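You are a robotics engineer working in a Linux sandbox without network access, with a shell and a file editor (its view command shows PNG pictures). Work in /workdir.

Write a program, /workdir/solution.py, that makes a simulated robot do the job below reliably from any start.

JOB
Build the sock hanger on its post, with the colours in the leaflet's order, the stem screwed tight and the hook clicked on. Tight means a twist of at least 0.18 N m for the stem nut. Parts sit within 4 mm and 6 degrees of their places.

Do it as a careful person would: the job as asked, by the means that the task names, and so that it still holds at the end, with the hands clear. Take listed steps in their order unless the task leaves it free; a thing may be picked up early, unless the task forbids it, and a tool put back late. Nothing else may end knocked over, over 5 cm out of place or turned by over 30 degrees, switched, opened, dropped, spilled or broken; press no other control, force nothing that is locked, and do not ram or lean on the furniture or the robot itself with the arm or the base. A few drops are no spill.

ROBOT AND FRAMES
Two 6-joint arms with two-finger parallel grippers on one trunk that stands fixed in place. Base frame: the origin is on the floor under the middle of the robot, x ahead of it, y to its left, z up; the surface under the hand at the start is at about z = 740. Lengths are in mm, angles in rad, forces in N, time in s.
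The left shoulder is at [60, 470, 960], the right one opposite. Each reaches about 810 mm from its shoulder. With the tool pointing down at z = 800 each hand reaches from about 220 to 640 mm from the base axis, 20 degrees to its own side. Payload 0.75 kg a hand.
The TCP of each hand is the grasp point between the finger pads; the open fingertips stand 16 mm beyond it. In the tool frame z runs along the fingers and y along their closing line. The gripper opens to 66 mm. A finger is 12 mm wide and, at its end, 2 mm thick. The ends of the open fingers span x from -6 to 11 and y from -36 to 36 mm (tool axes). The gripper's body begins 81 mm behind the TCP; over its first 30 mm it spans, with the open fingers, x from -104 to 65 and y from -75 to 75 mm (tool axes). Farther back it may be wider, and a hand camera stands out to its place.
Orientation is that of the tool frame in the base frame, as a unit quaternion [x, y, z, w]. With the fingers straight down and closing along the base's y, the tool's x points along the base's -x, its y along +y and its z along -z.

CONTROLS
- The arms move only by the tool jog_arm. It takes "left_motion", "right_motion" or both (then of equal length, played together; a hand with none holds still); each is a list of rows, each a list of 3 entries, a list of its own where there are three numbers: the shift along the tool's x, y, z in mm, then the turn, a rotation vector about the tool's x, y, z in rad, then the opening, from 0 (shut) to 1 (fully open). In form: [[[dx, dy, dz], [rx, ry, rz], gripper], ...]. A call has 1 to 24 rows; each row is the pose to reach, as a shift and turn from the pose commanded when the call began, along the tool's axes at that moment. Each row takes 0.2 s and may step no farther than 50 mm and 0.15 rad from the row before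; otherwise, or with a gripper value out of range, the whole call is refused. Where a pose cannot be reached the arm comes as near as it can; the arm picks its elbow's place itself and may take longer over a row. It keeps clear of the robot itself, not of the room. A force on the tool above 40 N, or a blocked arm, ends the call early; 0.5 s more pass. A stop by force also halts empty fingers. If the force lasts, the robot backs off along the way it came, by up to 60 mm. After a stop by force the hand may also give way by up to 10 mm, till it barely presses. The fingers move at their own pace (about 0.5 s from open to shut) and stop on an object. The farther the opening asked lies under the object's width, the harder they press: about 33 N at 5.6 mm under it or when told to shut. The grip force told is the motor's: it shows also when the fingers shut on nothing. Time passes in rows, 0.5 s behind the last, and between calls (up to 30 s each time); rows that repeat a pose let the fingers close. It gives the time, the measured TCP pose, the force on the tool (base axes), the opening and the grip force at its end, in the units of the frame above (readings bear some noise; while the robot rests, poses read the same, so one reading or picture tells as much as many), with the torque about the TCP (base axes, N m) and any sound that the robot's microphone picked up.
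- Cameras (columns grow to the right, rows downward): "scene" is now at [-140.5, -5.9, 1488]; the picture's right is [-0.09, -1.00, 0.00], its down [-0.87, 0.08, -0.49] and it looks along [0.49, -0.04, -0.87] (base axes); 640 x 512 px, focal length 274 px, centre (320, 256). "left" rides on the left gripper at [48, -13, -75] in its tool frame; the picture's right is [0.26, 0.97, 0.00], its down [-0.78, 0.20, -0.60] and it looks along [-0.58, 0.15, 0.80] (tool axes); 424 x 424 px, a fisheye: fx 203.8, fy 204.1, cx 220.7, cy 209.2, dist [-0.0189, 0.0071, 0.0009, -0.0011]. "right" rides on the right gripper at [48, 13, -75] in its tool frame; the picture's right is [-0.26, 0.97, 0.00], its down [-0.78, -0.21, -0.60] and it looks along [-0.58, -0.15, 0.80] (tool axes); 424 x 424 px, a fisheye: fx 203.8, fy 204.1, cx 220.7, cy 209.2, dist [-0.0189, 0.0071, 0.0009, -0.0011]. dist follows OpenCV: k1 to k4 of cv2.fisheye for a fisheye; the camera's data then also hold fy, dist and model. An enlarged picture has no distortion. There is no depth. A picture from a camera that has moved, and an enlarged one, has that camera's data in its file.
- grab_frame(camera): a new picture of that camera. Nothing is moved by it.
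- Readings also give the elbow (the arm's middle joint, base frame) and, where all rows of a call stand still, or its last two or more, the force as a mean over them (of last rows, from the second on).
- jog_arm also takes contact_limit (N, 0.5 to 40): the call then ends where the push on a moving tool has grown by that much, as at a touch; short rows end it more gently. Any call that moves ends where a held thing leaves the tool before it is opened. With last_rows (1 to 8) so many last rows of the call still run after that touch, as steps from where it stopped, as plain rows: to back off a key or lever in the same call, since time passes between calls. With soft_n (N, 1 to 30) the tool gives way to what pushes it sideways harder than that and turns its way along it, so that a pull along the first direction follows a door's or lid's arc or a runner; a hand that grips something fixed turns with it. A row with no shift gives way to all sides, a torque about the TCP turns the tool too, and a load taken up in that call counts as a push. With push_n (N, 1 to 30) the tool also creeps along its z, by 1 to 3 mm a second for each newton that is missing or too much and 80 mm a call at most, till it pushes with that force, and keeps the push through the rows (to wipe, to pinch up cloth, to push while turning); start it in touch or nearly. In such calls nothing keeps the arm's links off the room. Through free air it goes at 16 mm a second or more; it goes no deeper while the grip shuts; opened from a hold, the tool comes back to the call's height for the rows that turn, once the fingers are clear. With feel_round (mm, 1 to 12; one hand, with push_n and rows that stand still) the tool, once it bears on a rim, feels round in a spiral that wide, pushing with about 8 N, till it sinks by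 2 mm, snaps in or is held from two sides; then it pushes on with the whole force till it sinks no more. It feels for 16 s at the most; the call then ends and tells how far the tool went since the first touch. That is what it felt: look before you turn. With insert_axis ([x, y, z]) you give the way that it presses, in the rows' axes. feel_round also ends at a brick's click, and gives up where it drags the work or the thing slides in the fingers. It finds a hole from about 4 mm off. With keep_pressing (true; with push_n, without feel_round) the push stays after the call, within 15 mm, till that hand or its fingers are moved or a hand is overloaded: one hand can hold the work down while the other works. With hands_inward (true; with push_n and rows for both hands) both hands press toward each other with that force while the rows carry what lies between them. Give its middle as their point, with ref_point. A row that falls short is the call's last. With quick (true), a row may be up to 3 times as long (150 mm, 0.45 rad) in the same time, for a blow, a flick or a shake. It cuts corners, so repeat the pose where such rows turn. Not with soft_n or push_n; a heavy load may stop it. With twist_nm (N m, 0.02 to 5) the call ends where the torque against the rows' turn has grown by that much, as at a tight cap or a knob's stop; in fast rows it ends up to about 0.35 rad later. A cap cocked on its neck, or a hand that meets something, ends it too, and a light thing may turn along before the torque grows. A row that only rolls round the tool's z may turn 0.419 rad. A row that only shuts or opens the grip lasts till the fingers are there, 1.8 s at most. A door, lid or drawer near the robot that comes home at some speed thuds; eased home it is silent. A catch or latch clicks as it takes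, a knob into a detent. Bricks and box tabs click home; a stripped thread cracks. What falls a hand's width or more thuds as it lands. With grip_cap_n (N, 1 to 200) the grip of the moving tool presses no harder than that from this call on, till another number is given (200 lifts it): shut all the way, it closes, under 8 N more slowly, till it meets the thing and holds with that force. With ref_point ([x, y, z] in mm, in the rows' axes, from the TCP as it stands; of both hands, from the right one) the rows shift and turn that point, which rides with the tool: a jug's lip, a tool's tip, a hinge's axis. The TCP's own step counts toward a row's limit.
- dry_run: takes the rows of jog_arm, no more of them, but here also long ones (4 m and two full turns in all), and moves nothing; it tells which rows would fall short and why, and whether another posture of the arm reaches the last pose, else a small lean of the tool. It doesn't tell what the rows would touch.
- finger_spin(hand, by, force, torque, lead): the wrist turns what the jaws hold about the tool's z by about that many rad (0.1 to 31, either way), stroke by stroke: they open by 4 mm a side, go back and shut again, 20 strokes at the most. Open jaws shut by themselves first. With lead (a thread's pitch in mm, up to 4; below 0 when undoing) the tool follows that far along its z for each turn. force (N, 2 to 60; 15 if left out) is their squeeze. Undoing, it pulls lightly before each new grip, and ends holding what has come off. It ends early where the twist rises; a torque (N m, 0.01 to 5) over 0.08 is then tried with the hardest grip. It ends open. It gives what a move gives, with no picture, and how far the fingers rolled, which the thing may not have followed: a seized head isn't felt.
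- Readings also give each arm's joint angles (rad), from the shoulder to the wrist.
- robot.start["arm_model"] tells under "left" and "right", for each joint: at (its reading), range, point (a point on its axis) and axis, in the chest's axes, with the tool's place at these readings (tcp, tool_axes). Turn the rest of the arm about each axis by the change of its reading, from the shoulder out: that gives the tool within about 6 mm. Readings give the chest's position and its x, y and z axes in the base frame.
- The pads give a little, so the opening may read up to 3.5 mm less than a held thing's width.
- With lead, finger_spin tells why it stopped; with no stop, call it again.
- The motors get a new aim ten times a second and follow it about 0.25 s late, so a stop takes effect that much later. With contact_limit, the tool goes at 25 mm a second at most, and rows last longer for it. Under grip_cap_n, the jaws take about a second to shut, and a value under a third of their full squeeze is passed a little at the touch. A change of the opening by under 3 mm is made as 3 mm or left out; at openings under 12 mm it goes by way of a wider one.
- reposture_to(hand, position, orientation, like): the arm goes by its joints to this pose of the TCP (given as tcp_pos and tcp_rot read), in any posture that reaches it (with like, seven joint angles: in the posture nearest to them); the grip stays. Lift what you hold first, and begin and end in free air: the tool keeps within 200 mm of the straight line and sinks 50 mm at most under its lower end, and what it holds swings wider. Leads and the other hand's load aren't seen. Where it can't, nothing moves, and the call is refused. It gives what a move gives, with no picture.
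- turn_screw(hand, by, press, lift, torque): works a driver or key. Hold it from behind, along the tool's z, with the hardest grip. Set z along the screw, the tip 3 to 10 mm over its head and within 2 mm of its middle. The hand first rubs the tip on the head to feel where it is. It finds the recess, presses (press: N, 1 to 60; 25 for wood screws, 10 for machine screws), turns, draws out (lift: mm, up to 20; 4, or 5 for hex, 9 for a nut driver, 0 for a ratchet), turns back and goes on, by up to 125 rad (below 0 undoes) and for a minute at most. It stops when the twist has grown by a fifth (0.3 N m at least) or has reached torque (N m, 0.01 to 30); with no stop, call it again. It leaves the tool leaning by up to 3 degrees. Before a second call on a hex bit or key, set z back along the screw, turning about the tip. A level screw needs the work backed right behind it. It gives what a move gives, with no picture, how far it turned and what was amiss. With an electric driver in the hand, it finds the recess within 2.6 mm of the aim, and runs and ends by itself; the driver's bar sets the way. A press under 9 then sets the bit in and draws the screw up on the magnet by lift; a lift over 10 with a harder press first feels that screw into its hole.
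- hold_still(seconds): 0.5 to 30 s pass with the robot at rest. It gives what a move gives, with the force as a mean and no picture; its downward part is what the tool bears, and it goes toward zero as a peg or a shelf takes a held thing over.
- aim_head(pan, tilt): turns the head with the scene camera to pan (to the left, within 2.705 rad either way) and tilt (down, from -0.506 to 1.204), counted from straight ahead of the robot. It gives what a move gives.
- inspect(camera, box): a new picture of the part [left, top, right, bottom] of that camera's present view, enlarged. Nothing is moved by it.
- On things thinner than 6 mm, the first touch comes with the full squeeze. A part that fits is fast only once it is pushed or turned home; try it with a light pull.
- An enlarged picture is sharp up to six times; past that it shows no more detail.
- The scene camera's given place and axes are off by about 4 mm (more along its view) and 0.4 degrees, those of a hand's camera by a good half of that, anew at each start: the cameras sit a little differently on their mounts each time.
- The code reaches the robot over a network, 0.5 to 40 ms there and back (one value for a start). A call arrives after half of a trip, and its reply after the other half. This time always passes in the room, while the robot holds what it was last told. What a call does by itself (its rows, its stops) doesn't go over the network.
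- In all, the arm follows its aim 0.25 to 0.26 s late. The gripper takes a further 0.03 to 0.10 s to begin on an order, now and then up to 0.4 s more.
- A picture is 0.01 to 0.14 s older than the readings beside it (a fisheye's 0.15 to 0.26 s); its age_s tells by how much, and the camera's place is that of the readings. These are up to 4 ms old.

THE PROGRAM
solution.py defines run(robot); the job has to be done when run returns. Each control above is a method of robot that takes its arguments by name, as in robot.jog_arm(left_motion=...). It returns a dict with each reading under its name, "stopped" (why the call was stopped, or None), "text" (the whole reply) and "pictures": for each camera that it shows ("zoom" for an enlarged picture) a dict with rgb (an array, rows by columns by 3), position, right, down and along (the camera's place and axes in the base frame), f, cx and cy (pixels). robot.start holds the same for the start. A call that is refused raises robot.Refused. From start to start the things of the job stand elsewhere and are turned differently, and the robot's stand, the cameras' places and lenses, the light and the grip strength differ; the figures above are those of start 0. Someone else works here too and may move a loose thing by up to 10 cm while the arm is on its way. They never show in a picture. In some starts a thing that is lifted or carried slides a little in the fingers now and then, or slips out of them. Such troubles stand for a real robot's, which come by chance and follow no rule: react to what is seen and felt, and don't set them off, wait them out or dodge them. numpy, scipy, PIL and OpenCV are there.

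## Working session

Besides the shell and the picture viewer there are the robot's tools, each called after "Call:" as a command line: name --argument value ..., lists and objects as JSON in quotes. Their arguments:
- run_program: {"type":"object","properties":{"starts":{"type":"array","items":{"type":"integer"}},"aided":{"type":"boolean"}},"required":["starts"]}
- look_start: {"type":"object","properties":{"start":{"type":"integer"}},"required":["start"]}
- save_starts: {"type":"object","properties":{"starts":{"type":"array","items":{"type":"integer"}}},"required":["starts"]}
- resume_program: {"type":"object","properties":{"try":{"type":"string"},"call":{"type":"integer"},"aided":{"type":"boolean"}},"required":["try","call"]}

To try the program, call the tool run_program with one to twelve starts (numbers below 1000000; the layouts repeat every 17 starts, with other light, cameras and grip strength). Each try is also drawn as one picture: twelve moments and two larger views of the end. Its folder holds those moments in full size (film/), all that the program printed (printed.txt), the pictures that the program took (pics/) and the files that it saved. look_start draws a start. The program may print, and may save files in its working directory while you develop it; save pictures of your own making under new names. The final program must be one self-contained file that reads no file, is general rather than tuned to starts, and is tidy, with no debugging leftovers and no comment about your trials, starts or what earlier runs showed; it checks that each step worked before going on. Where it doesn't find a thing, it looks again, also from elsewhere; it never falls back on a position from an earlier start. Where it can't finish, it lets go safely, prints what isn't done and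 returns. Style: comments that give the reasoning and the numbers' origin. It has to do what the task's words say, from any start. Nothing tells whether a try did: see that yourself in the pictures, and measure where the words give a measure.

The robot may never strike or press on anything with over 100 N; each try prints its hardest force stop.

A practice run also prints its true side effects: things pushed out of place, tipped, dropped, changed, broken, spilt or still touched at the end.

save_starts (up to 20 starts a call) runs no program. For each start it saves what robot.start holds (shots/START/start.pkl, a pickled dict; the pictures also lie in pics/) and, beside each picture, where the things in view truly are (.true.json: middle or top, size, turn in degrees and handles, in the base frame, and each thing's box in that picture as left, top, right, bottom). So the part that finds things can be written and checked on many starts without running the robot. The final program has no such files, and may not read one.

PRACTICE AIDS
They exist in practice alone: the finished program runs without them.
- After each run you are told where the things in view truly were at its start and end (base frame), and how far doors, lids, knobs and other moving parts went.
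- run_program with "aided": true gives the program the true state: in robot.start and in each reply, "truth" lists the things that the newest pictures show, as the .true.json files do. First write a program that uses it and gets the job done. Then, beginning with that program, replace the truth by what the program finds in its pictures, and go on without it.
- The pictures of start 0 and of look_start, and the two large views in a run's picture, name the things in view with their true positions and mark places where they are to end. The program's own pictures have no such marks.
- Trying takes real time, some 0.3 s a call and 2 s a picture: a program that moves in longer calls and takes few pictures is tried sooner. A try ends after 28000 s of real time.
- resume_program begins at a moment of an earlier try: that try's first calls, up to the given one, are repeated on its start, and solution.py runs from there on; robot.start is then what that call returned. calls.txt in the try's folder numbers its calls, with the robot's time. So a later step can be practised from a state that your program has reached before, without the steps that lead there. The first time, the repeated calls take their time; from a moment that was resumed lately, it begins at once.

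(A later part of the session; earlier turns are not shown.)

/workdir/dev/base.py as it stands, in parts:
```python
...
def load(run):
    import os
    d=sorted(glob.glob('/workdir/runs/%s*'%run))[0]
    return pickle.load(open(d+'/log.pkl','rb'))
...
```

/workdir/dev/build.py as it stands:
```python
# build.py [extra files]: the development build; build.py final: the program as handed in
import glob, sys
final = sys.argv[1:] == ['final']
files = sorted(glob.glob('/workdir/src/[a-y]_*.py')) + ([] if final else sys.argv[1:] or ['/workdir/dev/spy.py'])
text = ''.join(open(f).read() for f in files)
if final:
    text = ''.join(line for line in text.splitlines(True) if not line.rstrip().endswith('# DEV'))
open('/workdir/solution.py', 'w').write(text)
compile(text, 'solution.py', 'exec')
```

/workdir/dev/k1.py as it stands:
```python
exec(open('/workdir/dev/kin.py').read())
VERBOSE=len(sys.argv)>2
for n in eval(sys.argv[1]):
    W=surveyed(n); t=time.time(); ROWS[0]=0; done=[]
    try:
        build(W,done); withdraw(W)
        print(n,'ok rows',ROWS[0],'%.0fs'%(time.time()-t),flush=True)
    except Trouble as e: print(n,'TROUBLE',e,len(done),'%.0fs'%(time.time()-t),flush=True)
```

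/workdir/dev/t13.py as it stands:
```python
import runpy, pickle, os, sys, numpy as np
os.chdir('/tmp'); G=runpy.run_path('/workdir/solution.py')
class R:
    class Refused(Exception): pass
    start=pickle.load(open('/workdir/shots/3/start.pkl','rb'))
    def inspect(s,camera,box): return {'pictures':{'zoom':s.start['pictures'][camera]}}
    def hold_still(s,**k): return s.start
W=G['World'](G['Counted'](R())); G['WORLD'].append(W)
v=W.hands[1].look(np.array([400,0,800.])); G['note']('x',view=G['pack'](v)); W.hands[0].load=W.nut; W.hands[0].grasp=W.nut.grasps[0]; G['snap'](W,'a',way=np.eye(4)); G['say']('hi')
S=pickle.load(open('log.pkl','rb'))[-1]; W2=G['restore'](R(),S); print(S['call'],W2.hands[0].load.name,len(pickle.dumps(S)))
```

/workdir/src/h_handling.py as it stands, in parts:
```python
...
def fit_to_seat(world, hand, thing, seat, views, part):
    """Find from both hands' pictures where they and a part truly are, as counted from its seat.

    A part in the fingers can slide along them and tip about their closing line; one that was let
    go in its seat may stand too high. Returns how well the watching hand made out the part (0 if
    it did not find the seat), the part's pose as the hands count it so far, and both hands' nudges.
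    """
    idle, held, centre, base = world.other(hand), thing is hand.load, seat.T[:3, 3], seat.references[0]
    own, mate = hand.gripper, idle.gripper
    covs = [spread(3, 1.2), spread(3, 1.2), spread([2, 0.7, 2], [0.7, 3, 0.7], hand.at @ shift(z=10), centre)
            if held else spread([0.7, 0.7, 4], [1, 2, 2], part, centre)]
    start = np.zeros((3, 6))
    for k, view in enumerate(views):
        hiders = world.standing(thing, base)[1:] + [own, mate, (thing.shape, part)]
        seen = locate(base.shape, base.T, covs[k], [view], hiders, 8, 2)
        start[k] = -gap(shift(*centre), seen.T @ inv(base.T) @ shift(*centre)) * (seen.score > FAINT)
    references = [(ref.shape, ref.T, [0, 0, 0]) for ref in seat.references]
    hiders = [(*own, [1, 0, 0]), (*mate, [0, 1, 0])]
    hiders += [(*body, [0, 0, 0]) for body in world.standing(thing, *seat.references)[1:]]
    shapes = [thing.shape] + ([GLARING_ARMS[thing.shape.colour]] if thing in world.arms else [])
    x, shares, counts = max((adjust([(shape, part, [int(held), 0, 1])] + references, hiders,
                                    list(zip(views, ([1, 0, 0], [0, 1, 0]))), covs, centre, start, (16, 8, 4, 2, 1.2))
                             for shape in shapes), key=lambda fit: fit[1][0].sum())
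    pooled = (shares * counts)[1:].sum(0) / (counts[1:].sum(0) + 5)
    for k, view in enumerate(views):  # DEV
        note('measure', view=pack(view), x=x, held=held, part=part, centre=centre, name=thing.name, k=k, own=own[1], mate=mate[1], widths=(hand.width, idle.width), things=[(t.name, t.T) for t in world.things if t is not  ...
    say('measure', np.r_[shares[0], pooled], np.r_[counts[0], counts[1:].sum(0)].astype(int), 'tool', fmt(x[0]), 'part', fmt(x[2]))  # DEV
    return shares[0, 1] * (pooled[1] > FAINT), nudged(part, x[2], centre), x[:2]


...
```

```bash
cd /workdir; sed -i 's/key=lambda fit: fit\[1\]\[0\].sum())/key=lambda fit: fit[1][0, 1])/' src/h_handling.py; python3 - <<'E'
import pickle,numpy as np
np.set_printoptions(precision=2,suppress=True,linewidth=200)
B=pickle.load(open('/tmp/new.pkl','rb'))
for n in ('disc','stem nut','hook'):
    print(n,np.percentile([b[4] for b in B if b[2]==n],[0,10,50],axis=0).tolist().__repr__()[:0]); print(np.percentile([b[4] for b in B if b[2]==n],[0,10,50],axis=0))
E
export OMP_NUM_THREADS=1 OPENBLAS_NUM_THREADS=1; python3 dev/build.py && python3 dev/t13.py; python3 dev/k1.py '[7]' v | tail -32 | cut -c1-100
```

```text
disc 
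[[0.69 0.13 0.49 0.36]
 [0.7  0.55 0.55 0.44]
 [0.74 0.66 0.61 0.55]]
stem nut 
[[0.5  0.59 0.47 0.56]
 [0.52 0.68 0.55 0.58]
 [0.74 0.75 0.68 0.67]]
hook 
[[0.43 0.41 0.42 0.66]
 [0.44 0.44 0.46 0.67]
 [0.46 0.55 0.56 0.7 ]]
1 stem nut 6895
The stem nut is down, and tightened with 1.00 N m.
    plan hook right x-20/+180t 5.1 [ 684.62 -432.29]
    sight hook 2 0.80 [0. 0. 0.] mm [-0.  0. -0.] deg
    close right width 6.4 [-0.  0.  0.] mm [-0. -0. -0.] deg
    plan hook right x0/-30t 0.5 
    sight hook 2 0.80 [0. 0. 0.] mm [-0.  0.  0.] deg
    close right width 17.0 [-0.  0. -0.] mm [-0. -0.  0.] deg
    way 12 [0.22 0.25 0.25 0.25 0.27 0.3  0.59 0.59 0.89 1.  ]
    watch 255 25
      deep [0. 0. 5.] mm [  0.  -0. 120.] deg
      push 6 [0. 0. 0.] [-0.3, -0.2, 0.2] 17.0
      push 9 [0. 0. 0.] [-0.3, -0.2, 0.2] 17.0
      push 12 [0. 0. 0.] [-0.3, -0.2, 0.2] 17.0
      push 15 [0. 0. 0.] [-0.3, -0.2, 0.2] 17.0
      push 18 [0. 0. 0.] [-0.3, -0.2, 0.2] 17.0
      push 21 [0. 0. 0.] [-0.3, -0.2, 0.2] 17.0
      push 24 [0. 0. 0.] [-0.3, -0.2, 0.2] 17.0
      push 27 [0. 0. 0.] [-0.3, -0.2, 0.2] 17.0
      push 30 [0. 0. 0.] [-0.3, -0.2, 0.2] 17.0
      seated hook True [0.01 0.   0.  ] mm [  0.   0. 120.] deg
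    watch 30 15
      push 6 [0. 0. 0.] [-0.6, 0.5, -0.2] 27.0
      push 9 [0. 0. 0.] [-0.6, 0.5, -0.2] 27.0
      push 12 [0. 0. 0.] [-0.6, 0.5, -0.2] 27.0
      push 15 [0. 0. 0.] [-0.6, 0.5, -0.2] 27.0
      push 18 [0. 0. 0.] [-0.6, 0.5, -0.2] 27.0
      push 21 [0. 0. 0.] [-0.6, 0.5, -0.2] 27.0
      push 24 [0. 0. 0.] [-0.6, 0.5, -0.2] 27.0
      push 27 [0. 0. 0.] [-0.6, 0.5, -0.2] 27.0
      push 30 [0. 0. 0.] [-0.6, 0.5, -0.2] 27.0
      seated hook True [0.01 0.   0.  ] mm [  0.   0. 120.] deg
7 ok rows 3187 36s
```

Call:
run_program --starts '[204,205,208,209,212,214,215,216,217,218,219,220]'

```text
start 204: the program ran to its end; ended at 1325 s after 828 calls; force stops 0; side effects: sd hook is still touched; picture: runs/024_start204/film.png
truly, at the start (base frame, mm): blue peg arm middle [375.0, 234.0, 785.0], turned -5.0 degrees; green peg arm middle [382.0, -327.0, 785.0], turned -5.0 degrees; yellow peg arm middle [382.0, 322.0, 785.0], turned -5.0 degrees; pink peg arm middle [375.0, -414.0, 785.0], turned -5.0 degrees; blue peg arm middle [386.0, -283.0, 785.0], turned -5.0 degrees; green peg arm middle [379.0, 278.0, 785.0], turned -5.0 degrees; yellow peg arm middle [378.0, -371.0, 785.0], turned -5.0 degrees; pink peg arm middle [372.0, 191.0, 785.0], turned -5.0 degrees; locking disc middle [576.0, 58.0, 749.0], turned -144.0 degrees; stem nut middle [301.0, -145.0, 754.0], turned 4.0 degrees; swivel hook middle [652.0, -120.0, 747.0], turned -64.0 degrees; eight-sided hub middle [430.0, 0.0, 831.0], turned -90.0 degrees; arm rack middle [352.0, 258.0, 774.0], turned -95.0 degrees; arm rack middle [355.0, -346.0, 774.0], turned -95.0 degrees
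truly, at the end (base frame, mm): blue peg arm middle [433.0, 96.0, 799.0], turned 88.0 degrees; green peg arm middle [496.0, -70.0, 799.0], turned -47.0 degrees; yellow peg arm middle [526.0, -3.0, 799.0], turned -2.0 degrees; pink peg arm middle [360.0, -66.0, 799.0], turned -137.0 degrees; blue peg arm middle [427.0, -96.0, 799.0], turned -92.0 degrees; green peg arm middle [364.0, 70.0, 799.0], turned 133.0 degrees; yellow peg arm middle [334.0, 3.0, 799.0], turned 178.0 degrees; pink peg arm middle [500.0, 66.0, 799.0], turned 43.0 degrees; locking disc middle [431.0, 0.0, 846.0], turned -168.0 degrees; stem nut middle [430.0, 0.0, 888.0], turned -66.0 degrees; swivel hook middle [345.0, -171.0, 1320.0], turned 88.0 degrees; arm rack middle [351.0, 261.0, 774.0], turned -95.0 degrees
The stem nut is down, and tightened with 0.31 N m.
Trying again, since the hook has slid in the fingers.
Trying again, since there is no place to set the hook down.
Trying again, since there is no place to set the hook down.
Trying again, since there is no place to set the hook down.
Trying again, since there is no place to set the hook down.
Giving up, since there is no place to set the hook down.
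Trying again, since there is no place to set the hook down.
Trying again, since there is no place to set the hook down.
Trying again, since there is no place to set the hook down.
Trying again, since there is no place to set the hook down.
Trying again, since there is no place to set the hook down.
Giving up, since there is no place to set the hook down.
Not done: hook

start 205: the program ran to its end; ended at 1135 s after 722 calls; force stops 0; side effects: none; picture: runs/024_start205/film.png
truly, at the start (base frame, mm): blue peg arm middle [354.0, 268.0, 785.0], turned 1.0 degrees; green peg arm middle [380.0, -337.0, 785.0], turned 31.0 degrees; yellow peg arm middle [354.0, 356.0, 785.0], turned 1.0 degrees; pink peg arm middle [424.0, -413.0, 785.0], turned 31.0 degrees; blue peg arm middle [357.0, -299.0, 785.0], turned 31.0 degrees; green peg arm middle [354.0, 312.0, 785.0], turned 1.0 degrees; yellow peg arm middle [402.0, -375.0, 785.0], turned 31.0 degrees; pink peg arm middle [355.0, 224.0, 785.0], turned 1.0 degrees; locking disc middle [524.0, 317.0, 749.0], turned 51.0 degrees; stem nut middle [318.0, -123.0, 754.0], turned -171.0 degrees; swivel hook middle [553.0, -116.0, 747.0], turned -89.0 degrees; arm rack middle [329.0, 290.0, 774.0], turned -89.0 degrees; eight-sided hub middle [480.0, 0.0, 831.0], turned -90.0 degrees; arm rack middle [369.0, -369.0, 774.0], turned -59.0 degrees; peg board middle [565.0, -310.0, 751.0], turned -90.0 degrees
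truly, at the end (base frame, mm): blue peg arm middle [483.0, 96.0, 799.0], turned 88.0 degrees; green peg arm middle [546.0, -70.0, 799.0], turned -47.0 degrees; yellow peg arm middle [576.0, -3.0, 799.0], turned -2.0 degrees; pink peg arm middle [410.0, -66.0, 799.0], turned -137.0 degrees; blue peg arm middle [477.0, -96.0, 799.0], turned -92.0 degrees; green peg arm middle [414.0, 70.0, 799.0], turned 133.0 degrees; yellow peg arm middle [384.0, 3.0, 799.0], turned 178.0 degrees; pink peg arm middle [550.0, 66.0, 799.0], turned 43.0 degrees; locking disc middle [480.0, 1.0, 846.0], turned 75.0 degrees; stem nut middle [480.0, 0.0, 888.0], turned -164.0 degrees; swivel hook middle [480.0, 0.0, 952.0], turned 88.0 degrees; arm rack middle [367.0, -366.0, 774.0], turned -60.0 degrees; arm rack middle [329.0, 290.0, 774.0], turned -90.0 degrees; peg board middle [565.0, -310.0, 751.0], turned -90.0 degrees
The stem nut is down, and tightened with 0.47 N m.
The sock hanger is built.

start 208: the program ran to its end; ended at 1882 s after 1054 calls; force stops 0; side effects: none; picture: runs/024_start208/film.png
truly, at the start (base frame, mm): blue peg arm middle [417.0, 259.0, 785.0], turned 4.0 degrees; green peg arm middle [363.0, -227.0, 785.0], turned 15.0 degrees; yellow peg arm middle [411.0, 347.0, 785.0], turned 4.0 degrees; pink peg arm middle [387.0, -311.0, 785.0], turned 15.0 degrees; blue peg arm middle [352.0, -184.0, 785.0], turned 15.0 degrees; green peg arm middle [414.0, 303.0, 785.0], turned 4.0 degrees; yellow peg arm middle [375.0, -269.0, 785.0], turned 15.0 degrees; pink peg arm middle [420.0, 215.0, 785.0], turned 4.0 degrees; locking disc middle [563.0, 191.0, 749.0], turned 75.0 degrees; stem nut middle [406.0, -121.0, 754.0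], turned 173.0 degrees; swivel hook middle [532.0, -397.0, 747.0], turned 134.0 degrees; arm rack middle [345.0, -255.0, 774.0], turned -75.0 degrees; eight-sided hub middle [480.0, 50.0, 831.0], turned -90.0 degrees; arm rack middle [390.0, 280.0, 774.0], turned -86.0 degrees; peg board middle [565.0, -260.0, 751.0], turned -90.0 degrees
truly, at the end (base frame, mm): blue peg arm middle [477.0, 147.0, 824.0], turned 92.0 degrees; green peg arm middle [550.0, -13.0, 795.0], turned -43.0 degrees; yellow peg arm middle [576.0, 55.0, 807.0], turned 2.0 degrees; pink peg arm middle [414.0, -17.0, 794.0], turned -134.0 degrees; blue peg arm middle [483.0, -43.0, 789.0], turned -88.0 degrees; green peg arm middle [410.0, 117.0, 818.0], turned 137.0 degrees; yellow peg arm middle [384.0, 49.0, 806.0], turned -178.0 degrees; pink peg arm middle [685.0, 77.0, 817.0], turned 170.0 degrees; locking disc middle [615.0, 317.0, 749.0], turned 88.0 degrees; stem nut middle [362.0, -486.0, 754.0], turned 118.0 degrees; swivel hook middle [532.0, -397.0, 747.0], turned 134.0 degrees; arm rack middle [387.0, 281.0, 774.0], turned -87.0 degrees; arm rack middle [346.0, -252.0, 774.0], turned -74.0 degrees; peg board middle [565.0, -260.0, 751.0], turned -90.0 degrees
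Trying again, since the pink peg arm is not all the way down.
Trying again, since the pink peg arm is not all the way down.
Trying again, since the pink peg arm is not all the way down.
Trying again, since the pink peg arm is not all the way down.
Trying again, since the pink peg arm is not all the way down.
Giving up, since the right hand is hemmed in.
Not done: pink peg arm, disc, stem nut, hook

start 209: the program ran to its end; ended at 1147 s after 730 calls; force stops 0; side effects: none; picture: runs/024_start209/film.png
truly, at the start (base frame, mm): blue peg arm middle [440.0, 337.0, 785.0], turned -25.0 degrees; green peg arm middle [408.0, -252.0, 785.0], turned -3.0 degrees; yellow peg arm middle [478.0, 416.0, 785.0], turned -25.0 degrees; pink peg arm middle [403.0, -340.0, 785.0], turned -3.0 degrees; blue peg arm middle [411.0, -208.0, 785.0], turned -3.0 degrees; green peg arm middle [459.0, 377.0, 785.0], turned -25.0 degrees; yellow peg arm middle [405.0, -296.0, 785.0], turned -3.0 degrees; pink peg arm middle [421.0, 297.0, 785.0], turned -25.0 degrees; locking disc middle [590.0, 183.0, 749.0], turned 163.0 degrees; stem nut middle [637.0, -377.0, 754.0], turned -96.0 degrees; swivel hook middle [481.0, -127.0, 747.0], turned 91.0 degrees; arm rack middle [381.0, -273.0, 774.0], turned -93.0 degrees; eight-sided hub middle [530.0, 50.0, 831.0], turned -90.0 degrees; arm rack middle [426.0, 368.0, 774.0], turned -115.0 degrees
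truly, at the end (base frame, mm): blue peg arm middle [531.0, 146.0, 799.0], turned 89.0 degrees; green peg arm middle [597.0, -19.0, 799.0], turned -46.0 degrees; yellow peg arm middle [434.0, 51.0, 799.0], turned 179.0 degrees; pink peg arm middle [461.0, -17.0, 799.0], turned -136.0 degrees; blue peg arm middle [528.0, -46.0, 799.0], turned -91.0 degrees; green peg arm middle [463.0, 119.0, 799.0], turned 134.0 degrees; yellow peg arm middle [626.0, 48.0, 799.0], turned -1.0 degrees; pink peg arm middle [599.0, 117.0, 799.0], turned 44.0 degrees; locking disc middle [529.0, 49.0, 846.0], turned -137.0 degrees; stem nut middle [530.0, 50.0, 888.0], turned -105.0 degrees; swivel hook middle [530.0, 50.0, 952.0], turned 160.0 degrees; arm rack middle [425.0, 366.0, 774.0], turned -115.0 degrees; arm rack middle [381.0, -274.0, 774.0], turned -93.0 degrees; peg board middle [615.0, -260.0, 751.0], turned -90.0 degrees
The stem nut is down, and tightened with 0.46 N m.
The sock hanger is built.

start 212: the program ran to its end; ended at 1139 s after 779 calls; force stops 0; side effects: none; picture: runs/024_start212/film.png
truly, at the start (base frame, mm): blue peg arm middle [443.0, 234.0, 785.0], turned 3.0 degrees; green peg arm middle [442.0, -320.0, 785.0], turned 20.0 degrees; yellow peg arm middle [438.0, 322.0, 785.0], turned 3.0 degrees; pink peg arm middle [472.0, -403.0, 785.0], turned 20.0 degrees; blue peg arm middle [427.0, -279.0, 785.0], turned 20.0 degrees; green peg arm middle [441.0, 278.0, 785.0], turned 3.0 degrees; yellow peg arm middle [457.0, -362.0, 785.0], turned 20.0 degrees; pink peg arm middle [446.0, 190.0, 785.0], turned 3.0 degrees; locking disc middle [717.0, 340.0, 749.0], turned -150.0 degrees; stem nut middle [647.0, 73.0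, 754.0], turned -157.0 degrees; swivel hook middle [483.0, -215.0, 747.0], turned -117.0 degrees; eight-sided hub middle [530.0, 0.0, 831.0], turned -90.0 degrees; arm rack middle [416.0, 255.0, 774.0], turned -87.0 degrees; arm rack middle [425.0, -349.0, 774.0], turned -70.0 degrees
truly, at the end (base frame, mm): blue peg arm middle [532.0, 96.0, 799.0], turned 89.0 degrees; green peg arm middle [597.0, -69.0, 799.0], turned -46.0 degrees; yellow peg arm middle [626.0, -2.0, 799.0], turned -1.0 degrees; pink peg arm middle [461.0, -67.0, 799.0], turned -136.0 degrees; blue peg arm middle [528.0, -96.0, 799.0], turned -91.0 degrees; green peg arm middle [463.0, 69.0, 799.0], turned 134.0 degrees; yellow peg arm middle [434.0, 2.0, 799.0], turned 179.0 degrees; pink peg arm middle [600.0, 66.0, 799.0], turned 44.0 degrees; locking disc middle [530.0, -1.0, 846.0], turned 117.0 degrees; stem nut middle [530.0, 0.0, 888.0], turned 74.0 degrees; swivel hook middle [530.0, 0.0, 952.0], turned 160.0 degrees; arm rack middle [426.0, -345.0, 774.0], turned -70.0 degrees; arm rack middle [417.0, 254.0, 774.0], turned -86.0 degrees; peg board middle [615.0, -310.0, 751.0], turned -90.0 degrees
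The stem nut is down, and tightened with 0.47 N m.
The sock hanger is built.

start 214: the program ran to its end; ended at 1255 s after 829 calls; force stops 0; side effects: none; picture: runs/024_start214/film.png
truly, at the start (base frame, mm): blue peg arm middle [425.0, 284.0, 785.0], turned 6.0 degrees; green peg arm middle [351.0, -315.0, 785.0], turned -2.0 degrees; yellow peg arm middle [416.0, 371.0, 785.0], turned 6.0 degrees; pink peg arm middle [348.0, -403.0, 785.0], turned -2.0 degrees; blue peg arm middle [353.0, -271.0, 785.0], turned -2.0 degrees; green peg arm middle [421.0, 328.0, 785.0], turned 6.0 degrees; yellow peg arm middle [350.0, -359.0, 785.0], turned -2.0 degrees; pink peg arm middle [429.0, 240.0, 785.0], turned 6.0 degrees; locking disc middle [539.0, 67.0, 749.0], turned 26.0 degrees; stem nut middle [534.0, -447.0, 754.0], turned 63.0 degrees; swivel hook middle [290.0, -162.0, 747.0], turned 129.0 degrees; eight-sided hub middle [430.0, 0.0, 831.0], turned -90.0 degrees; arm rack middle [397.0, 303.0, 774.0], turned -84.0 degrees; arm rack middle [325.0, -336.0, 774.0], turned -92.0 degrees
truly, at the end (base frame, mm): blue peg arm middle [433.0, 96.0, 799.0], turned 89.0 degrees; green peg arm middle [496.0, -70.0, 799.0], turned -46.0 degrees; yellow peg arm middle [334.0, 2.0, 799.0], turned 179.0 degrees; pink peg arm middle [360.0, -66.0, 799.0], turned -136.0 degrees; blue peg arm middle [427.0, -96.0, 799.0], turned -91.0 degrees; green peg arm middle [364.0, 70.0, 799.0], turned 134.0 degrees; yellow peg arm middle [526.0, -3.0, 799.0], turned -1.0 degrees; pink peg arm middle [500.0, 66.0, 799.0], turned 44.0 degrees; locking disc middle [431.0, -1.0, 846.0], turned -68.0 degrees; stem nut middle [430.0, 0.0,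 888.0], turned 117.0 degrees; swivel hook middle [430.0, 0.0, 952.0], turned 171.0 degrees; arm rack middle [326.0, -349.0, 774.0], turned -91.0 degrees; arm rack middle [397.0, 300.0, 774.0], turned -84.0 degrees; peg board middle [515.0, -310.0, 751.0], turned -90.0 degrees
Trying again, since the cameras do not find the blue peg arm over its seat.
The stem nut is down, and tightened with 0.37 N m.
The sock hanger is built.

start 215: the program ran to its end; ended at 1124 s after 729 calls; force stops 0; side effects: none; picture: runs/024_start215/film.png
truly, at the start (base frame, mm): blue peg arm middle [361.0, 306.0, 785.0], turned -1.0 degrees; green peg arm middle [360.0, -264.0, 785.0], turned -2.0 degrees; yellow peg arm middle [362.0, 394.0, 785.0], turned -1.0 degrees; pink peg arm middle [357.0, -352.0, 785.0], turned -2.0 degrees; blue peg arm middle [361.0, -220.0, 785.0], turned -2.0 degrees; green peg arm middle [361.0, 350.0, 785.0], turned -1.0 degrees; yellow peg arm middle [358.0, -308.0, 785.0], turned -2.0 degrees; pink peg arm middle [361.0, 262.0, 785.0], turned -1.0 degrees; locking disc middle [615.0, 296.0, 749.0], turned -81.0 degrees; stem nut middle [314.0, -405.0, 754.0], turned 112.0 degrees; swivel hook middle [572.0, -201.0, 753.0], turned 87.0 degrees; eight-sided hub middle [480.0, 50.0, 831.0], turned -90.0 degrees; arm rack middle [336.0, 329.0, 774.0], turned -91.0 degrees; arm rack middle [333.0, -285.0, 774.0], turned -92.0 degrees
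truly, at the end (base frame, mm): blue peg arm middle [483.0, 146.0, 799.0], turned 89.0 degrees; green peg arm middle [546.0, -20.0, 799.0], turned -46.0 degrees; yellow peg arm middle [576.0, 48.0, 799.0], turned -1.0 degrees; pink peg arm middle [410.0, -16.0, 799.0], turned -136.0 degrees; blue peg arm middle [477.0, -46.0, 799.0], turned -91.0 degrees; green peg arm middle [414.0, 120.0, 799.0], turned 134.0 degrees; yellow peg arm middle [384.0, 52.0, 799.0], turned 179.0 degrees; pink peg arm middle [550.0, 116.0, 799.0], turned 44.0 degrees; locking disc middle [480.0, 50.0, 846.0], turned -38.0 degrees; stem nut middle [480.0, 50.0, 888.0], turned -101.0 degrees; swivel hook middle [480.0, 50.0, 952.0], turned 109.0 degrees; arm rack middle [337.0, 328.0, 774.0], turned -91.0 degrees; arm rack middle [332.0, -283.0, 774.0], turned -92.0 degrees
The stem nut is down, and tightened with 0.41 N m.
The sock hanger is built.

start 216: the program ran to its end; ended at 1104 s after 705 calls; force stops 0; side effects: none; picture: runs/024_start216/film.png
truly, at the start (base frame, mm): blue peg arm middle [362.0, 320.0, 785.0], turned -4.0 degrees; green peg arm middle [370.0, -252.0, 785.0], turned -3.0 degrees; yellow peg arm middle [368.0, 408.0, 785.0], turned -4.0 degrees; pink peg arm middle [365.0, -340.0, 785.0], turned -3.0 degrees; blue peg arm middle [372.0, -208.0, 785.0], turned -3.0 degrees; green peg arm middle [365.0, 364.0, 785.0], turned -4.0 degrees; yellow peg arm middle [368.0, -296.0, 785.0], turned -3.0 degrees; pink peg arm middle [358.0, 276.0, 785.0], turned -4.0 degrees; locking disc middle [511.0, 306.0, 749.0], turned 91.0 degrees; stem nut middle [274.0, -101.0, 754.0], turned -113.0 degrees; swivel hook middle [343.0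, -70.0, 747.0], turned -47.0 degrees; eight-sided hub middle [430.0, 50.0, 831.0], turned -90.0 degrees; arm rack middle [338.0, 344.0, 774.0], turned -94.0 degrees; arm rack middle [343.0, -273.0, 774.0], turned -93.0 degrees; peg board middle [515.0, -260.0, 751.0], turned -90.0 degrees
truly, at the end (base frame, mm): blue peg arm middle [433.0, 146.0, 799.0], turned 89.0 degrees; green peg arm middle [364.0, 120.0, 799.0], turned 134.0 degrees; yellow peg arm middle [526.0, 48.0, 799.0], turned -1.0 degrees; pink peg arm middle [360.0, -16.0, 799.0], turned -136.0 degrees; blue peg arm middle [427.0, -46.0, 799.0], turned -91.0 degrees; green peg arm middle [497.0, -20.0, 799.0], turned -46.0 degrees; yellow peg arm middle [334.0, 53.0, 799.0], turned 179.0 degrees; pink peg arm middle [500.0, 116.0, 799.0], turned 44.0 degrees; locking disc middle [429.0, 51.0, 846.0], turned 5.0 degrees; stem nut middle [430.0, 50.0, 888.0], turned -93.0 degrees; swivel hook middle [430.0, 50.0, 952.0], turned 90.0 degrees; arm rack middle [336.0, 344.0, 774.0], turned -95.0 degrees; arm rack middle [342.0, -270.0, 774.0], turned -94.0 degrees; peg board middle [515.0, -260.0, 751.0], turned -90.0 degrees
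The stem nut is down, and tightened with 0.53 N m.
The sock hanger is built.

start 217: the program ran to its end; ended at 809 s after 475 calls; force stops 0; side effects: none; picture: runs/024_start217/film.png
truly, at the start (base frame, mm): blue peg arm middle [442.0, 212.0, 785.0], turned 22.0 degrees; green peg arm middle [377.0, -203.0, 785.0], turned -8.0 degrees; yellow peg arm middle [408.0, 294.0, 785.0], turned 22.0 degrees; pink peg arm middle [364.0, -290.0, 785.0], turned -8.0 degrees; blue peg arm middle [383.0, -159.0, 785.0], turned -8.0 degrees; green peg arm middle [425.0, 253.0, 785.0], turned 22.0 degrees; yellow peg arm middle [371.0, -246.0, 785.0], turned -8.0 degrees; pink peg arm middle [459.0, 172.0, 785.0], turned 22.0 degrees; locking disc middle [640.0, 174.0, 749.0], turned 55.0 degrees; stem nut middle [537.0, -110.0, 754.0], turned -51.0 degrees; swivel hook middle [658.0, -314.0, 747.0], turned -113.0 degrees; arm rack middle [348.0, -221.0, 774.0], turned -98.0 degrees; eight-sided hub middle [480.0, 50.0, 831.0], turned -90.0 degrees; arm rack middle [410.0, 223.0, 774.0], turned -68.0 degrees; peg board middle [565.0, -260.0, 751.0], turned -90.0 degrees
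truly, at the end (base frame, mm): blue peg arm middle [482.0, 146.0, 815.0], turned 89.0 degrees; green peg arm middle [377.0, -203.0, 785.0], turned -8.0 degrees; yellow peg arm middle [391.0, 222.0, 788.0], turned 70.0 degrees; pink peg arm middle [364.0, -290.0, 785.0], turned -8.0 degrees; blue peg arm middle [383.0, -159.0, 785.0], turned -8.0 degrees; green peg arm middle [432.0, 208.0, 789.0], turned 70.0 degrees; yellow peg arm middle [371.0, -246.0, 785.0], turned -8.0 degrees; pink peg arm middle [516.0, 179.0, 794.0], turned 70.0 degrees; locking disc middle [640.0, 174.0, 749.0], turned 55.0 degrees; stem nut middle [612.0, -484.0, 754.0], turned -91.0 degrees; swivel hook middle [658.0, -314.0, 747.0], turned -113.0 degrees; arm rack middle [348.0, -221.0, 774.0], turned -98.0 degrees; peg board middle [565.0, -260.0, 751.0], turned -90.0 degrees; arm rack middle [445.0, 175.0, 781.0], turned -19.0 degrees
Trying again, since the blue peg arm is not all the way down.
Trying again, since the blue peg arm is not all the way down.
Trying again, since the blue peg arm is not all the way down.
Trying again, since the blue peg arm is not all the way down.
Trying again, since the blue peg arm is not all the way down.
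Giving up, since the blue peg arm is not all the way down.
Not done: blue peg arm, green peg arm, yellow peg arm, pink peg arm, blue peg arm, green peg arm, yellow peg arm, pink peg arm, disc, stem nut, hook

start 218: the program ran to its end; ended at 1029 s after 648 calls; force stops 0; side effects: none; picture: runs/024_start218/film.png
truly, at the start (base frame, mm): blue peg arm middle [472.0, 196.0, 785.0], turned -6.0 degrees; green peg arm middle [470.0, -251.0, 785.0], turned -1.0 degrees; yellow peg arm middle [481.0, 283.0, 785.0], turned -6.0 degrees; pink peg arm middle [469.0, -339.0, 785.0], turned -1.0 degrees; blue peg arm middle [471.0, -207.0, 785.0], turned -1.0 degrees; green peg arm middle [476.0, 239.0, 785.0], turned -6.0 degrees; yellow peg arm middle [470.0, -295.0, 785.0], turned -1.0 degrees; pink peg arm middle [467.0, 152.0, 785.0], turned -6.0 degrees; locking disc middle [368.0, -6.0, 749.0], turned 137.0 degrees; stem nut middle [324.0, -228.0, 754.0], turned 34.0 degrees; swivel hook middle [576.0, -275.0, 751.0], turned -128.0 degrees; eight-sided hub middle [480.0, -50.0, 831.0], turned -90.0 degrees; arm rack middle [444.0, -272.0, 774.0], turned -91.0 degrees; arm rack middle [448.0, 220.0, 774.0], turned -96.0 degrees
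truly, at the end (base frame, mm): blue peg arm middle [482.0, 46.0, 799.0], turned 88.0 degrees; green peg arm middle [546.0, -120.0, 799.0], turned -47.0 degrees; yellow peg arm middle [384.0, -47.0, 799.0], turned 178.0 degrees; pink peg arm middle [410.0, -116.0, 799.0], turned -137.0 degrees; blue peg arm middle [477.0, -146.0, 799.0], turned -92.0 degrees; green peg arm middle [414.0, 20.0, 799.0], turned 133.0 degrees; yellow peg arm middle [576.0, -53.0, 799.0], turned -2.0 degrees; pink peg arm middle [550.0, 16.0, 799.0], turned 43.0 degrees; locking disc middle [480.0, -50.0, 846.0], turned -113.0 degrees; stem nut middle [480.0, -50.0, 888.0], turned 151.0 degrees; swivel hook middle [576.0, -275.0, 751.0], turned -128.0 degrees; arm rack middle [443.0, -272.0, 774.0], turned -90.0 degrees; arm rack middle [446.0, 223.0, 774.0], turned -97.0 degrees
The stem nut is down, and tightened with 0.52 N m.
Trying again, since no hand can get at the hook.
Trying again, since no hand can get at the hook.
Trying again, since no hand can get at the hook.
Trying again, since no hand can get at the hook.
Trying again, since no hand can get at the hook.
Giving up, since no hand can get at the hook.
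Not done: hook

start 219: the program ran to its end; ended at 1235 s after 883 calls; force stops 0; side effects: none; picture: runs/024_start219/film.png
truly, at the start (base frame, mm): blue peg arm middle [420.0, 269.0, 785.0], turned -1.0 degrees; green peg arm middle [468.0, -357.0, 785.0], turned 8.0 degrees; yellow peg arm middle [421.0, 357.0, 785.0], turned -1.0 degrees; pink peg arm middle [481.0, -445.0, 785.0], turned 8.0 degrees; blue peg arm middle [462.0, -314.0, 785.0], turned 8.0 degrees; green peg arm middle [420.0, 313.0, 785.0], turned -1.0 degrees; yellow peg arm middle [475.0, -401.0, 785.0], turned 8.0 degrees; pink peg arm middle [419.0, 225.0, 785.0], turned -1.0 degrees; locking disc middle [562.0, 304.0, 749.0], turned 172.0 degrees; stem nut middle [625.0, -209.0, 754.0], turned 54.0 degrees; swivel hook middle [712.0, -383.0, 747.0], turned -1.0 degrees; eight-sided hub middle [530.0, -50.0, 831.0], turned -90.0 degrees; arm rack middle [446.0, -383.0, 774.0], turned -82.0 degrees; arm rack middle [394.0, 291.0, 774.0], turned -91.0 degrees
truly, at the end (base frame, mm): blue peg arm middle [599.0, 17.0, 799.0], turned 44.0 degrees; green peg arm middle [528.0, -146.0, 799.0], turned -91.0 degrees; yellow peg arm middle [597.0, -119.0, 799.0], turned -46.0 degrees; pink peg arm middle [434.0, -49.0, 799.0], turned 179.0 degrees; blue peg arm middle [461.0, -117.0, 799.0], turned -136.0 degrees; green peg arm middle [532.0, 46.0, 799.0], turned 89.0 degrees; yellow peg arm middle [463.0, 19.0, 799.0], turned 134.0 degrees; pink peg arm middle [626.0, -52.0, 799.0], turned -1.0 degrees; locking disc middle [529.0, -50.0, 846.0], turned 23.0 degrees; stem nut middle [530.0, -50.0, 888.0], turned 42.0 degrees; swivel hook middle [530.0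, -50.0, 952.0], turned 89.0 degrees; arm rack middle [447.0, -377.0, 774.0], turned -83.0 degrees; arm rack middle [395.0, 291.0, 774.0], turned -91.0 degrees; peg board middle [618.0, -325.0, 751.0], turned -105.0 degrees
Trying again, since the fingers missed the stem nut.
The stem nut is down, and tightened with 0.56 N m.
The sock hanger is built.

start 220: the program ran to its end; ended at 1739 s after 912 calls; force stops 0; side effects: sd arm5 is still touched; picture: runs/024_start220/film.png
truly, at the start (base frame, mm): blue peg arm middle [470.0, 233.0, 785.0], turned -15.0 degrees; green peg arm middle [403.0, -395.0, 785.0], turned -36.0 degrees; yellow peg arm middle [493.0, 318.0, 785.0], turned -15.0 degrees; pink peg arm middle [351.0, -466.0, 785.0], turned -36.0 degrees; blue peg arm middle [430.0, -360.0, 785.0], turned -36.0 degrees; green peg arm middle [482.0, 275.0, 785.0], turned -15.0 degrees; yellow peg arm middle [377.0, -431.0, 785.0], turned -36.0 degrees; pink peg arm middle [459.0, 190.0, 785.0], turned -15.0 degrees; locking disc middle [682.0, 247.0, 749.0], turned 77.0 degrees; stem nut middle [446.0, -135.0, 754.0], turned -37.0 degrees; swivel hook middle [579.0, -188.0, 747.0], turned 2.0 degrees; arm rack middle [451.0, 260.0, 774.0], turned -105.0 degrees; eight-sided hub middle [480.0, -50.0, 831.0], turned -90.0 degrees; arm rack middle [370.0, -398.0, 774.0], turned -126.0 degrees
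truly, at the end (base frame, mm): blue peg arm middle [480.0, 46.0, 799.0], turned 90.0 degrees; green peg arm middle [403.0, -395.0, 785.0], turned -36.0 degrees; yellow peg arm middle [493.0, 318.0, 785.0], turned -15.0 degrees; pink peg arm middle [351.0, -466.0, 785.0], turned -36.0 degrees; blue peg arm middle [480.0, -146.0, 800.0], turned -90.0 degrees; green peg arm middle [396.0, 85.0, 1201.0], turned 88.0 degrees; yellow peg arm middle [377.0, -430.0, 785.0], turned -36.0 degrees; pink peg arm middle [459.0, 190.0, 785.0], turned -15.0 degrees; locking disc middle [682.0, 247.0, 749.0], turned 77.0 degrees; stem nut middle [566.0, -586.0, 754.0], turned -102.0 degrees; swivel hook middle [338.0, -608.0, 747.0], turned -115.0 degrees; arm rack middle [451.0, 261.0, 774.0], turned -105.0 degrees; eight-sided hub middle [480.0, -50.0, 831.0], turned -90.0 degrees
Trying again, since the blue peg arm has slid in the fingers.
Trying again, since the green peg arm cannot be taken so that it can be mounted.
Trying again, since the green peg arm cannot be taken so that it can be mounted.
Trying again, since the green peg arm cannot be taken so that it can be mounted.
Trying again, since the green peg arm cannot be taken so that it can be mounted.
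Trying again, since the green peg arm cannot be taken so that it can be mounted.
Giving up, since the green peg arm cannot be taken so that it can be mounted.
Trying again, since there is no place to set the green peg arm down.
Trying again, since there is no place to set the green peg arm down.
Trying again, since there is no place to set the green peg arm down.
Trying again, since there is no place to set the green peg arm down.
Trying again, since there is no place to set the green peg arm down.
Giving up, since there is no place to set the green peg arm down.
Not done: green peg arm, yellow peg arm, pink peg arm, green peg arm, yellow peg arm, pink peg arm, disc, stem nut, hook
```

```bash
cd /workdir; ls -la --time-style=full-iso runs/024_start204/solution.py runs/024_start*/film.png | awk '{print $7,$9}' | cut -c1-8,19- | tr '\n' ' '; echo; sed -n 1,40p runs/024_start217/say.txt | cut -c1-170
```

```text
00:00:00 runs/024_start204/film.png 18:17:23 runs/024_start204/solution.py 00:00:00 runs/024_start205/film.png 00:00:00 runs/024_start208/film.png 00:00:00 runs/024_start209/film.png 00:00:00 runs/024_start212/film.png 00:00:00 runs/024_start214/film.png 00:00:00 runs/024_start215/film.png 00:00:00 runs/024_start216/film.png 00:00:00 runs/024_start217/film.png 00:00:00 runs/024_start218/film.png 00:00:00 runs/024_start219/film.png 00:00:00 runs/024_start220/film.png 
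   8 tips left 0.77 [ 2.99 -1.28 -2.84] mm [ 0.06 -0.04 -0.14] deg
  18 cal left 0.81 [-11.29  -3.63  -2.53] mm [ 0.23 -0.41 -1.48] deg
  21 cal left 0.79 [-3.1   0.41 -1.64] mm [ 0.05  0.41 -0.17] deg
  25 cal left 0.79 [ 2.11 -0.41  2.55] mm [ 0.28  0.4  -0.13] deg
  28 cal left 0.80 [-0.35 -0.2   0.04] mm [-0.19  0.08  0.02] deg
  30 cal left 0.80 [-1.1  -2.21  0.75] mm [-0.51  0.33 -0.23] deg
  34 tips right 0.74 [ 2.12  3.5  -2.86] mm [ 0.01 -0.04 -0.02] deg
  38 cal right 0.79 [ 2.08  0.63 -4.29] mm [-1.42  0.96 -0.47] deg
  42 cal right 0.79 [ 1.08 -1.4   0.45] mm [ 0.17 -0.24 -0.29] deg
  46 cal right 0.78 [-1.51  0.02 -0.43] mm [-0.28  0.05  0.42] deg
  50 cal right 0.77 [-0.69 -0.02 -0.1 ] mm [-0.05 -0.01 -0.12] deg
  52 cal right 0.77 [ 0.32 -0.05 -0.55] mm [-0.13 -0.03 -0.01] deg
  56 plan stem nut right [3,32/+80o] 3.1 [ 651.67 -482.46]
  66 sight stem nut 2 0.68 [-1.41 -2.48 -1.09] mm [-0.87 -0.68  0.35] deg
  72 close right width 26.0 [-0.3  -0.86  1.03] mm [ 0.31 -0.07  0.04] deg
  84 plan blue peg arm left [3,9/+0t] 1.0 
  90 sight blue peg arm 2 0.70 [-13.54  -3.93  -5.8 ] mm [10.04 -2.49 -0.75] deg
  90 plan blue peg arm left [3,9/+0t] 1.0 
  94 sight blue peg arm 2 0.64 [ 3.14  1.61 -3.  ] mm [-0.37 -0.99 -0.17] deg
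 101 close left width 11.2 [0.29 0.59 1.03] mm [-0.22  0.12 -0.05] deg
 103 way 4 [0.79 0.99 1.12 1.19 1.28 1.51 1.59]
 107 watch 15 15
 118 measure [0.64 0.79 0.81 0.69] [217 126 410 389] tool [ 0.72  0.65 -0.48] mm [ 0.68 -1.    0.03] deg part [-0.62 -2.28  1.85] mm [ 0.2  -0.55  0.66] deg
 125 measure [0.68 0.78 0.8  0.69] [285 125 400 365] tool [ 0.14  0.01 -0.11] mm [-0.23  0.06 -0.01] deg part [-0.95 -0.24 -0.08] mm [ 0.15  0.02 -0.13] deg
 136   deep [-0.04 -2.71 21.85] mm [-0.9   0.49  0.29] deg
 137 measure [0.75 0.7  0.81 0.69] [278 110 381 345] tool [-0.21 -0.53  0.8 ] mm [0.15 0.14 0.16] deg part [ 0.28  0.56 -0.52] mm [0.28 0.09 0.16] deg
 140 way 12 [0.8  1.   1.11 1.22 1.29 1.54 1.6 ]
 151 watch 0 15
 161 measure [0.75 0.78 0.81 0.69] [141 129 398 394] tool [ 1.32 -0.32  0.73] mm [ 0.83 -0.72  0.43] deg part [-0.1   0.21  0.38] mm [-0.14 -0.44 -0.42] deg
 167 measure [0.75 0.79 0.8  0.66] [143 125 394 367] tool [-0.08  0.28  0.08] mm [ 0.07 -0.1   0.04] deg part [-0.03 -0.32 -0.15] mm [-0.24  0.09 -0.09] deg
 173 measure [0.78 0.77 0.81 0.67] [286 121 391 354] tool [ 0.03 -0.05 -0.2 ] mm [-0.18 -0.21  0.04] deg part [0.48 0.08 0.34] mm [ 0.58 -0.17  0.37] deg
 179 measure [0.74 0.75 0.8  0.67] [105 125 385 362] tool [-0.31  0.11  0.01] mm [0.11 0.15 0.03] deg part [-0.26 -0.08 -0.13] mm [-0.48  0.09 -0.89] deg
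 192   deep [ 1.34  1.17 14.14] mm [-0.15  0.13 -0.17] deg
 193 measure [0.78 0.79 0.8  0.65] [259 102 373 325] tool [ 1.12 -1.02 -1.65] mm [ 1.87  2.01 -0.39] deg part [ 0.19 -0.35  0.36] mm [0.2  0.45 1.16] deg
 202 measure [0.75 0.79 0.8  0.67] [133 138 387 332] tool [-1.37  0.73  1.42] mm [-2.14 -1.24  0.69] deg part [-0.54  0.72  8.21] mm [-8.07 -6.14 -0.83] deg
 202   seated blue peg arm True [ 2.33  1.28 18.09] mm [-6.15  8.08 -0.62] deg
 214 watch 0 15
 223 measure [0.7  0.78 0.81 0.62] [ 61 142 387 343] tool [ 0.62 -0.22  0.29] mm [ 0.59 -0.81  0.95] deg part [-0.04  0.31  0.18] mm [-0.4  -1.11 -0.29] deg
 235 measure [0.75 0.77 0.8  0.62] [ 51 130 388 345] tool [ 0.32  0.37 -0.44] mm [-0.49  0.76  0.41] deg part [ 1.64  0.32 -9.6 ] mm [11.55  1.29  0.92] deg
 235   seated blue peg arm True [-0.74 -0.23  8.81] mm [-5.86 -3.08 -0.87] deg
```

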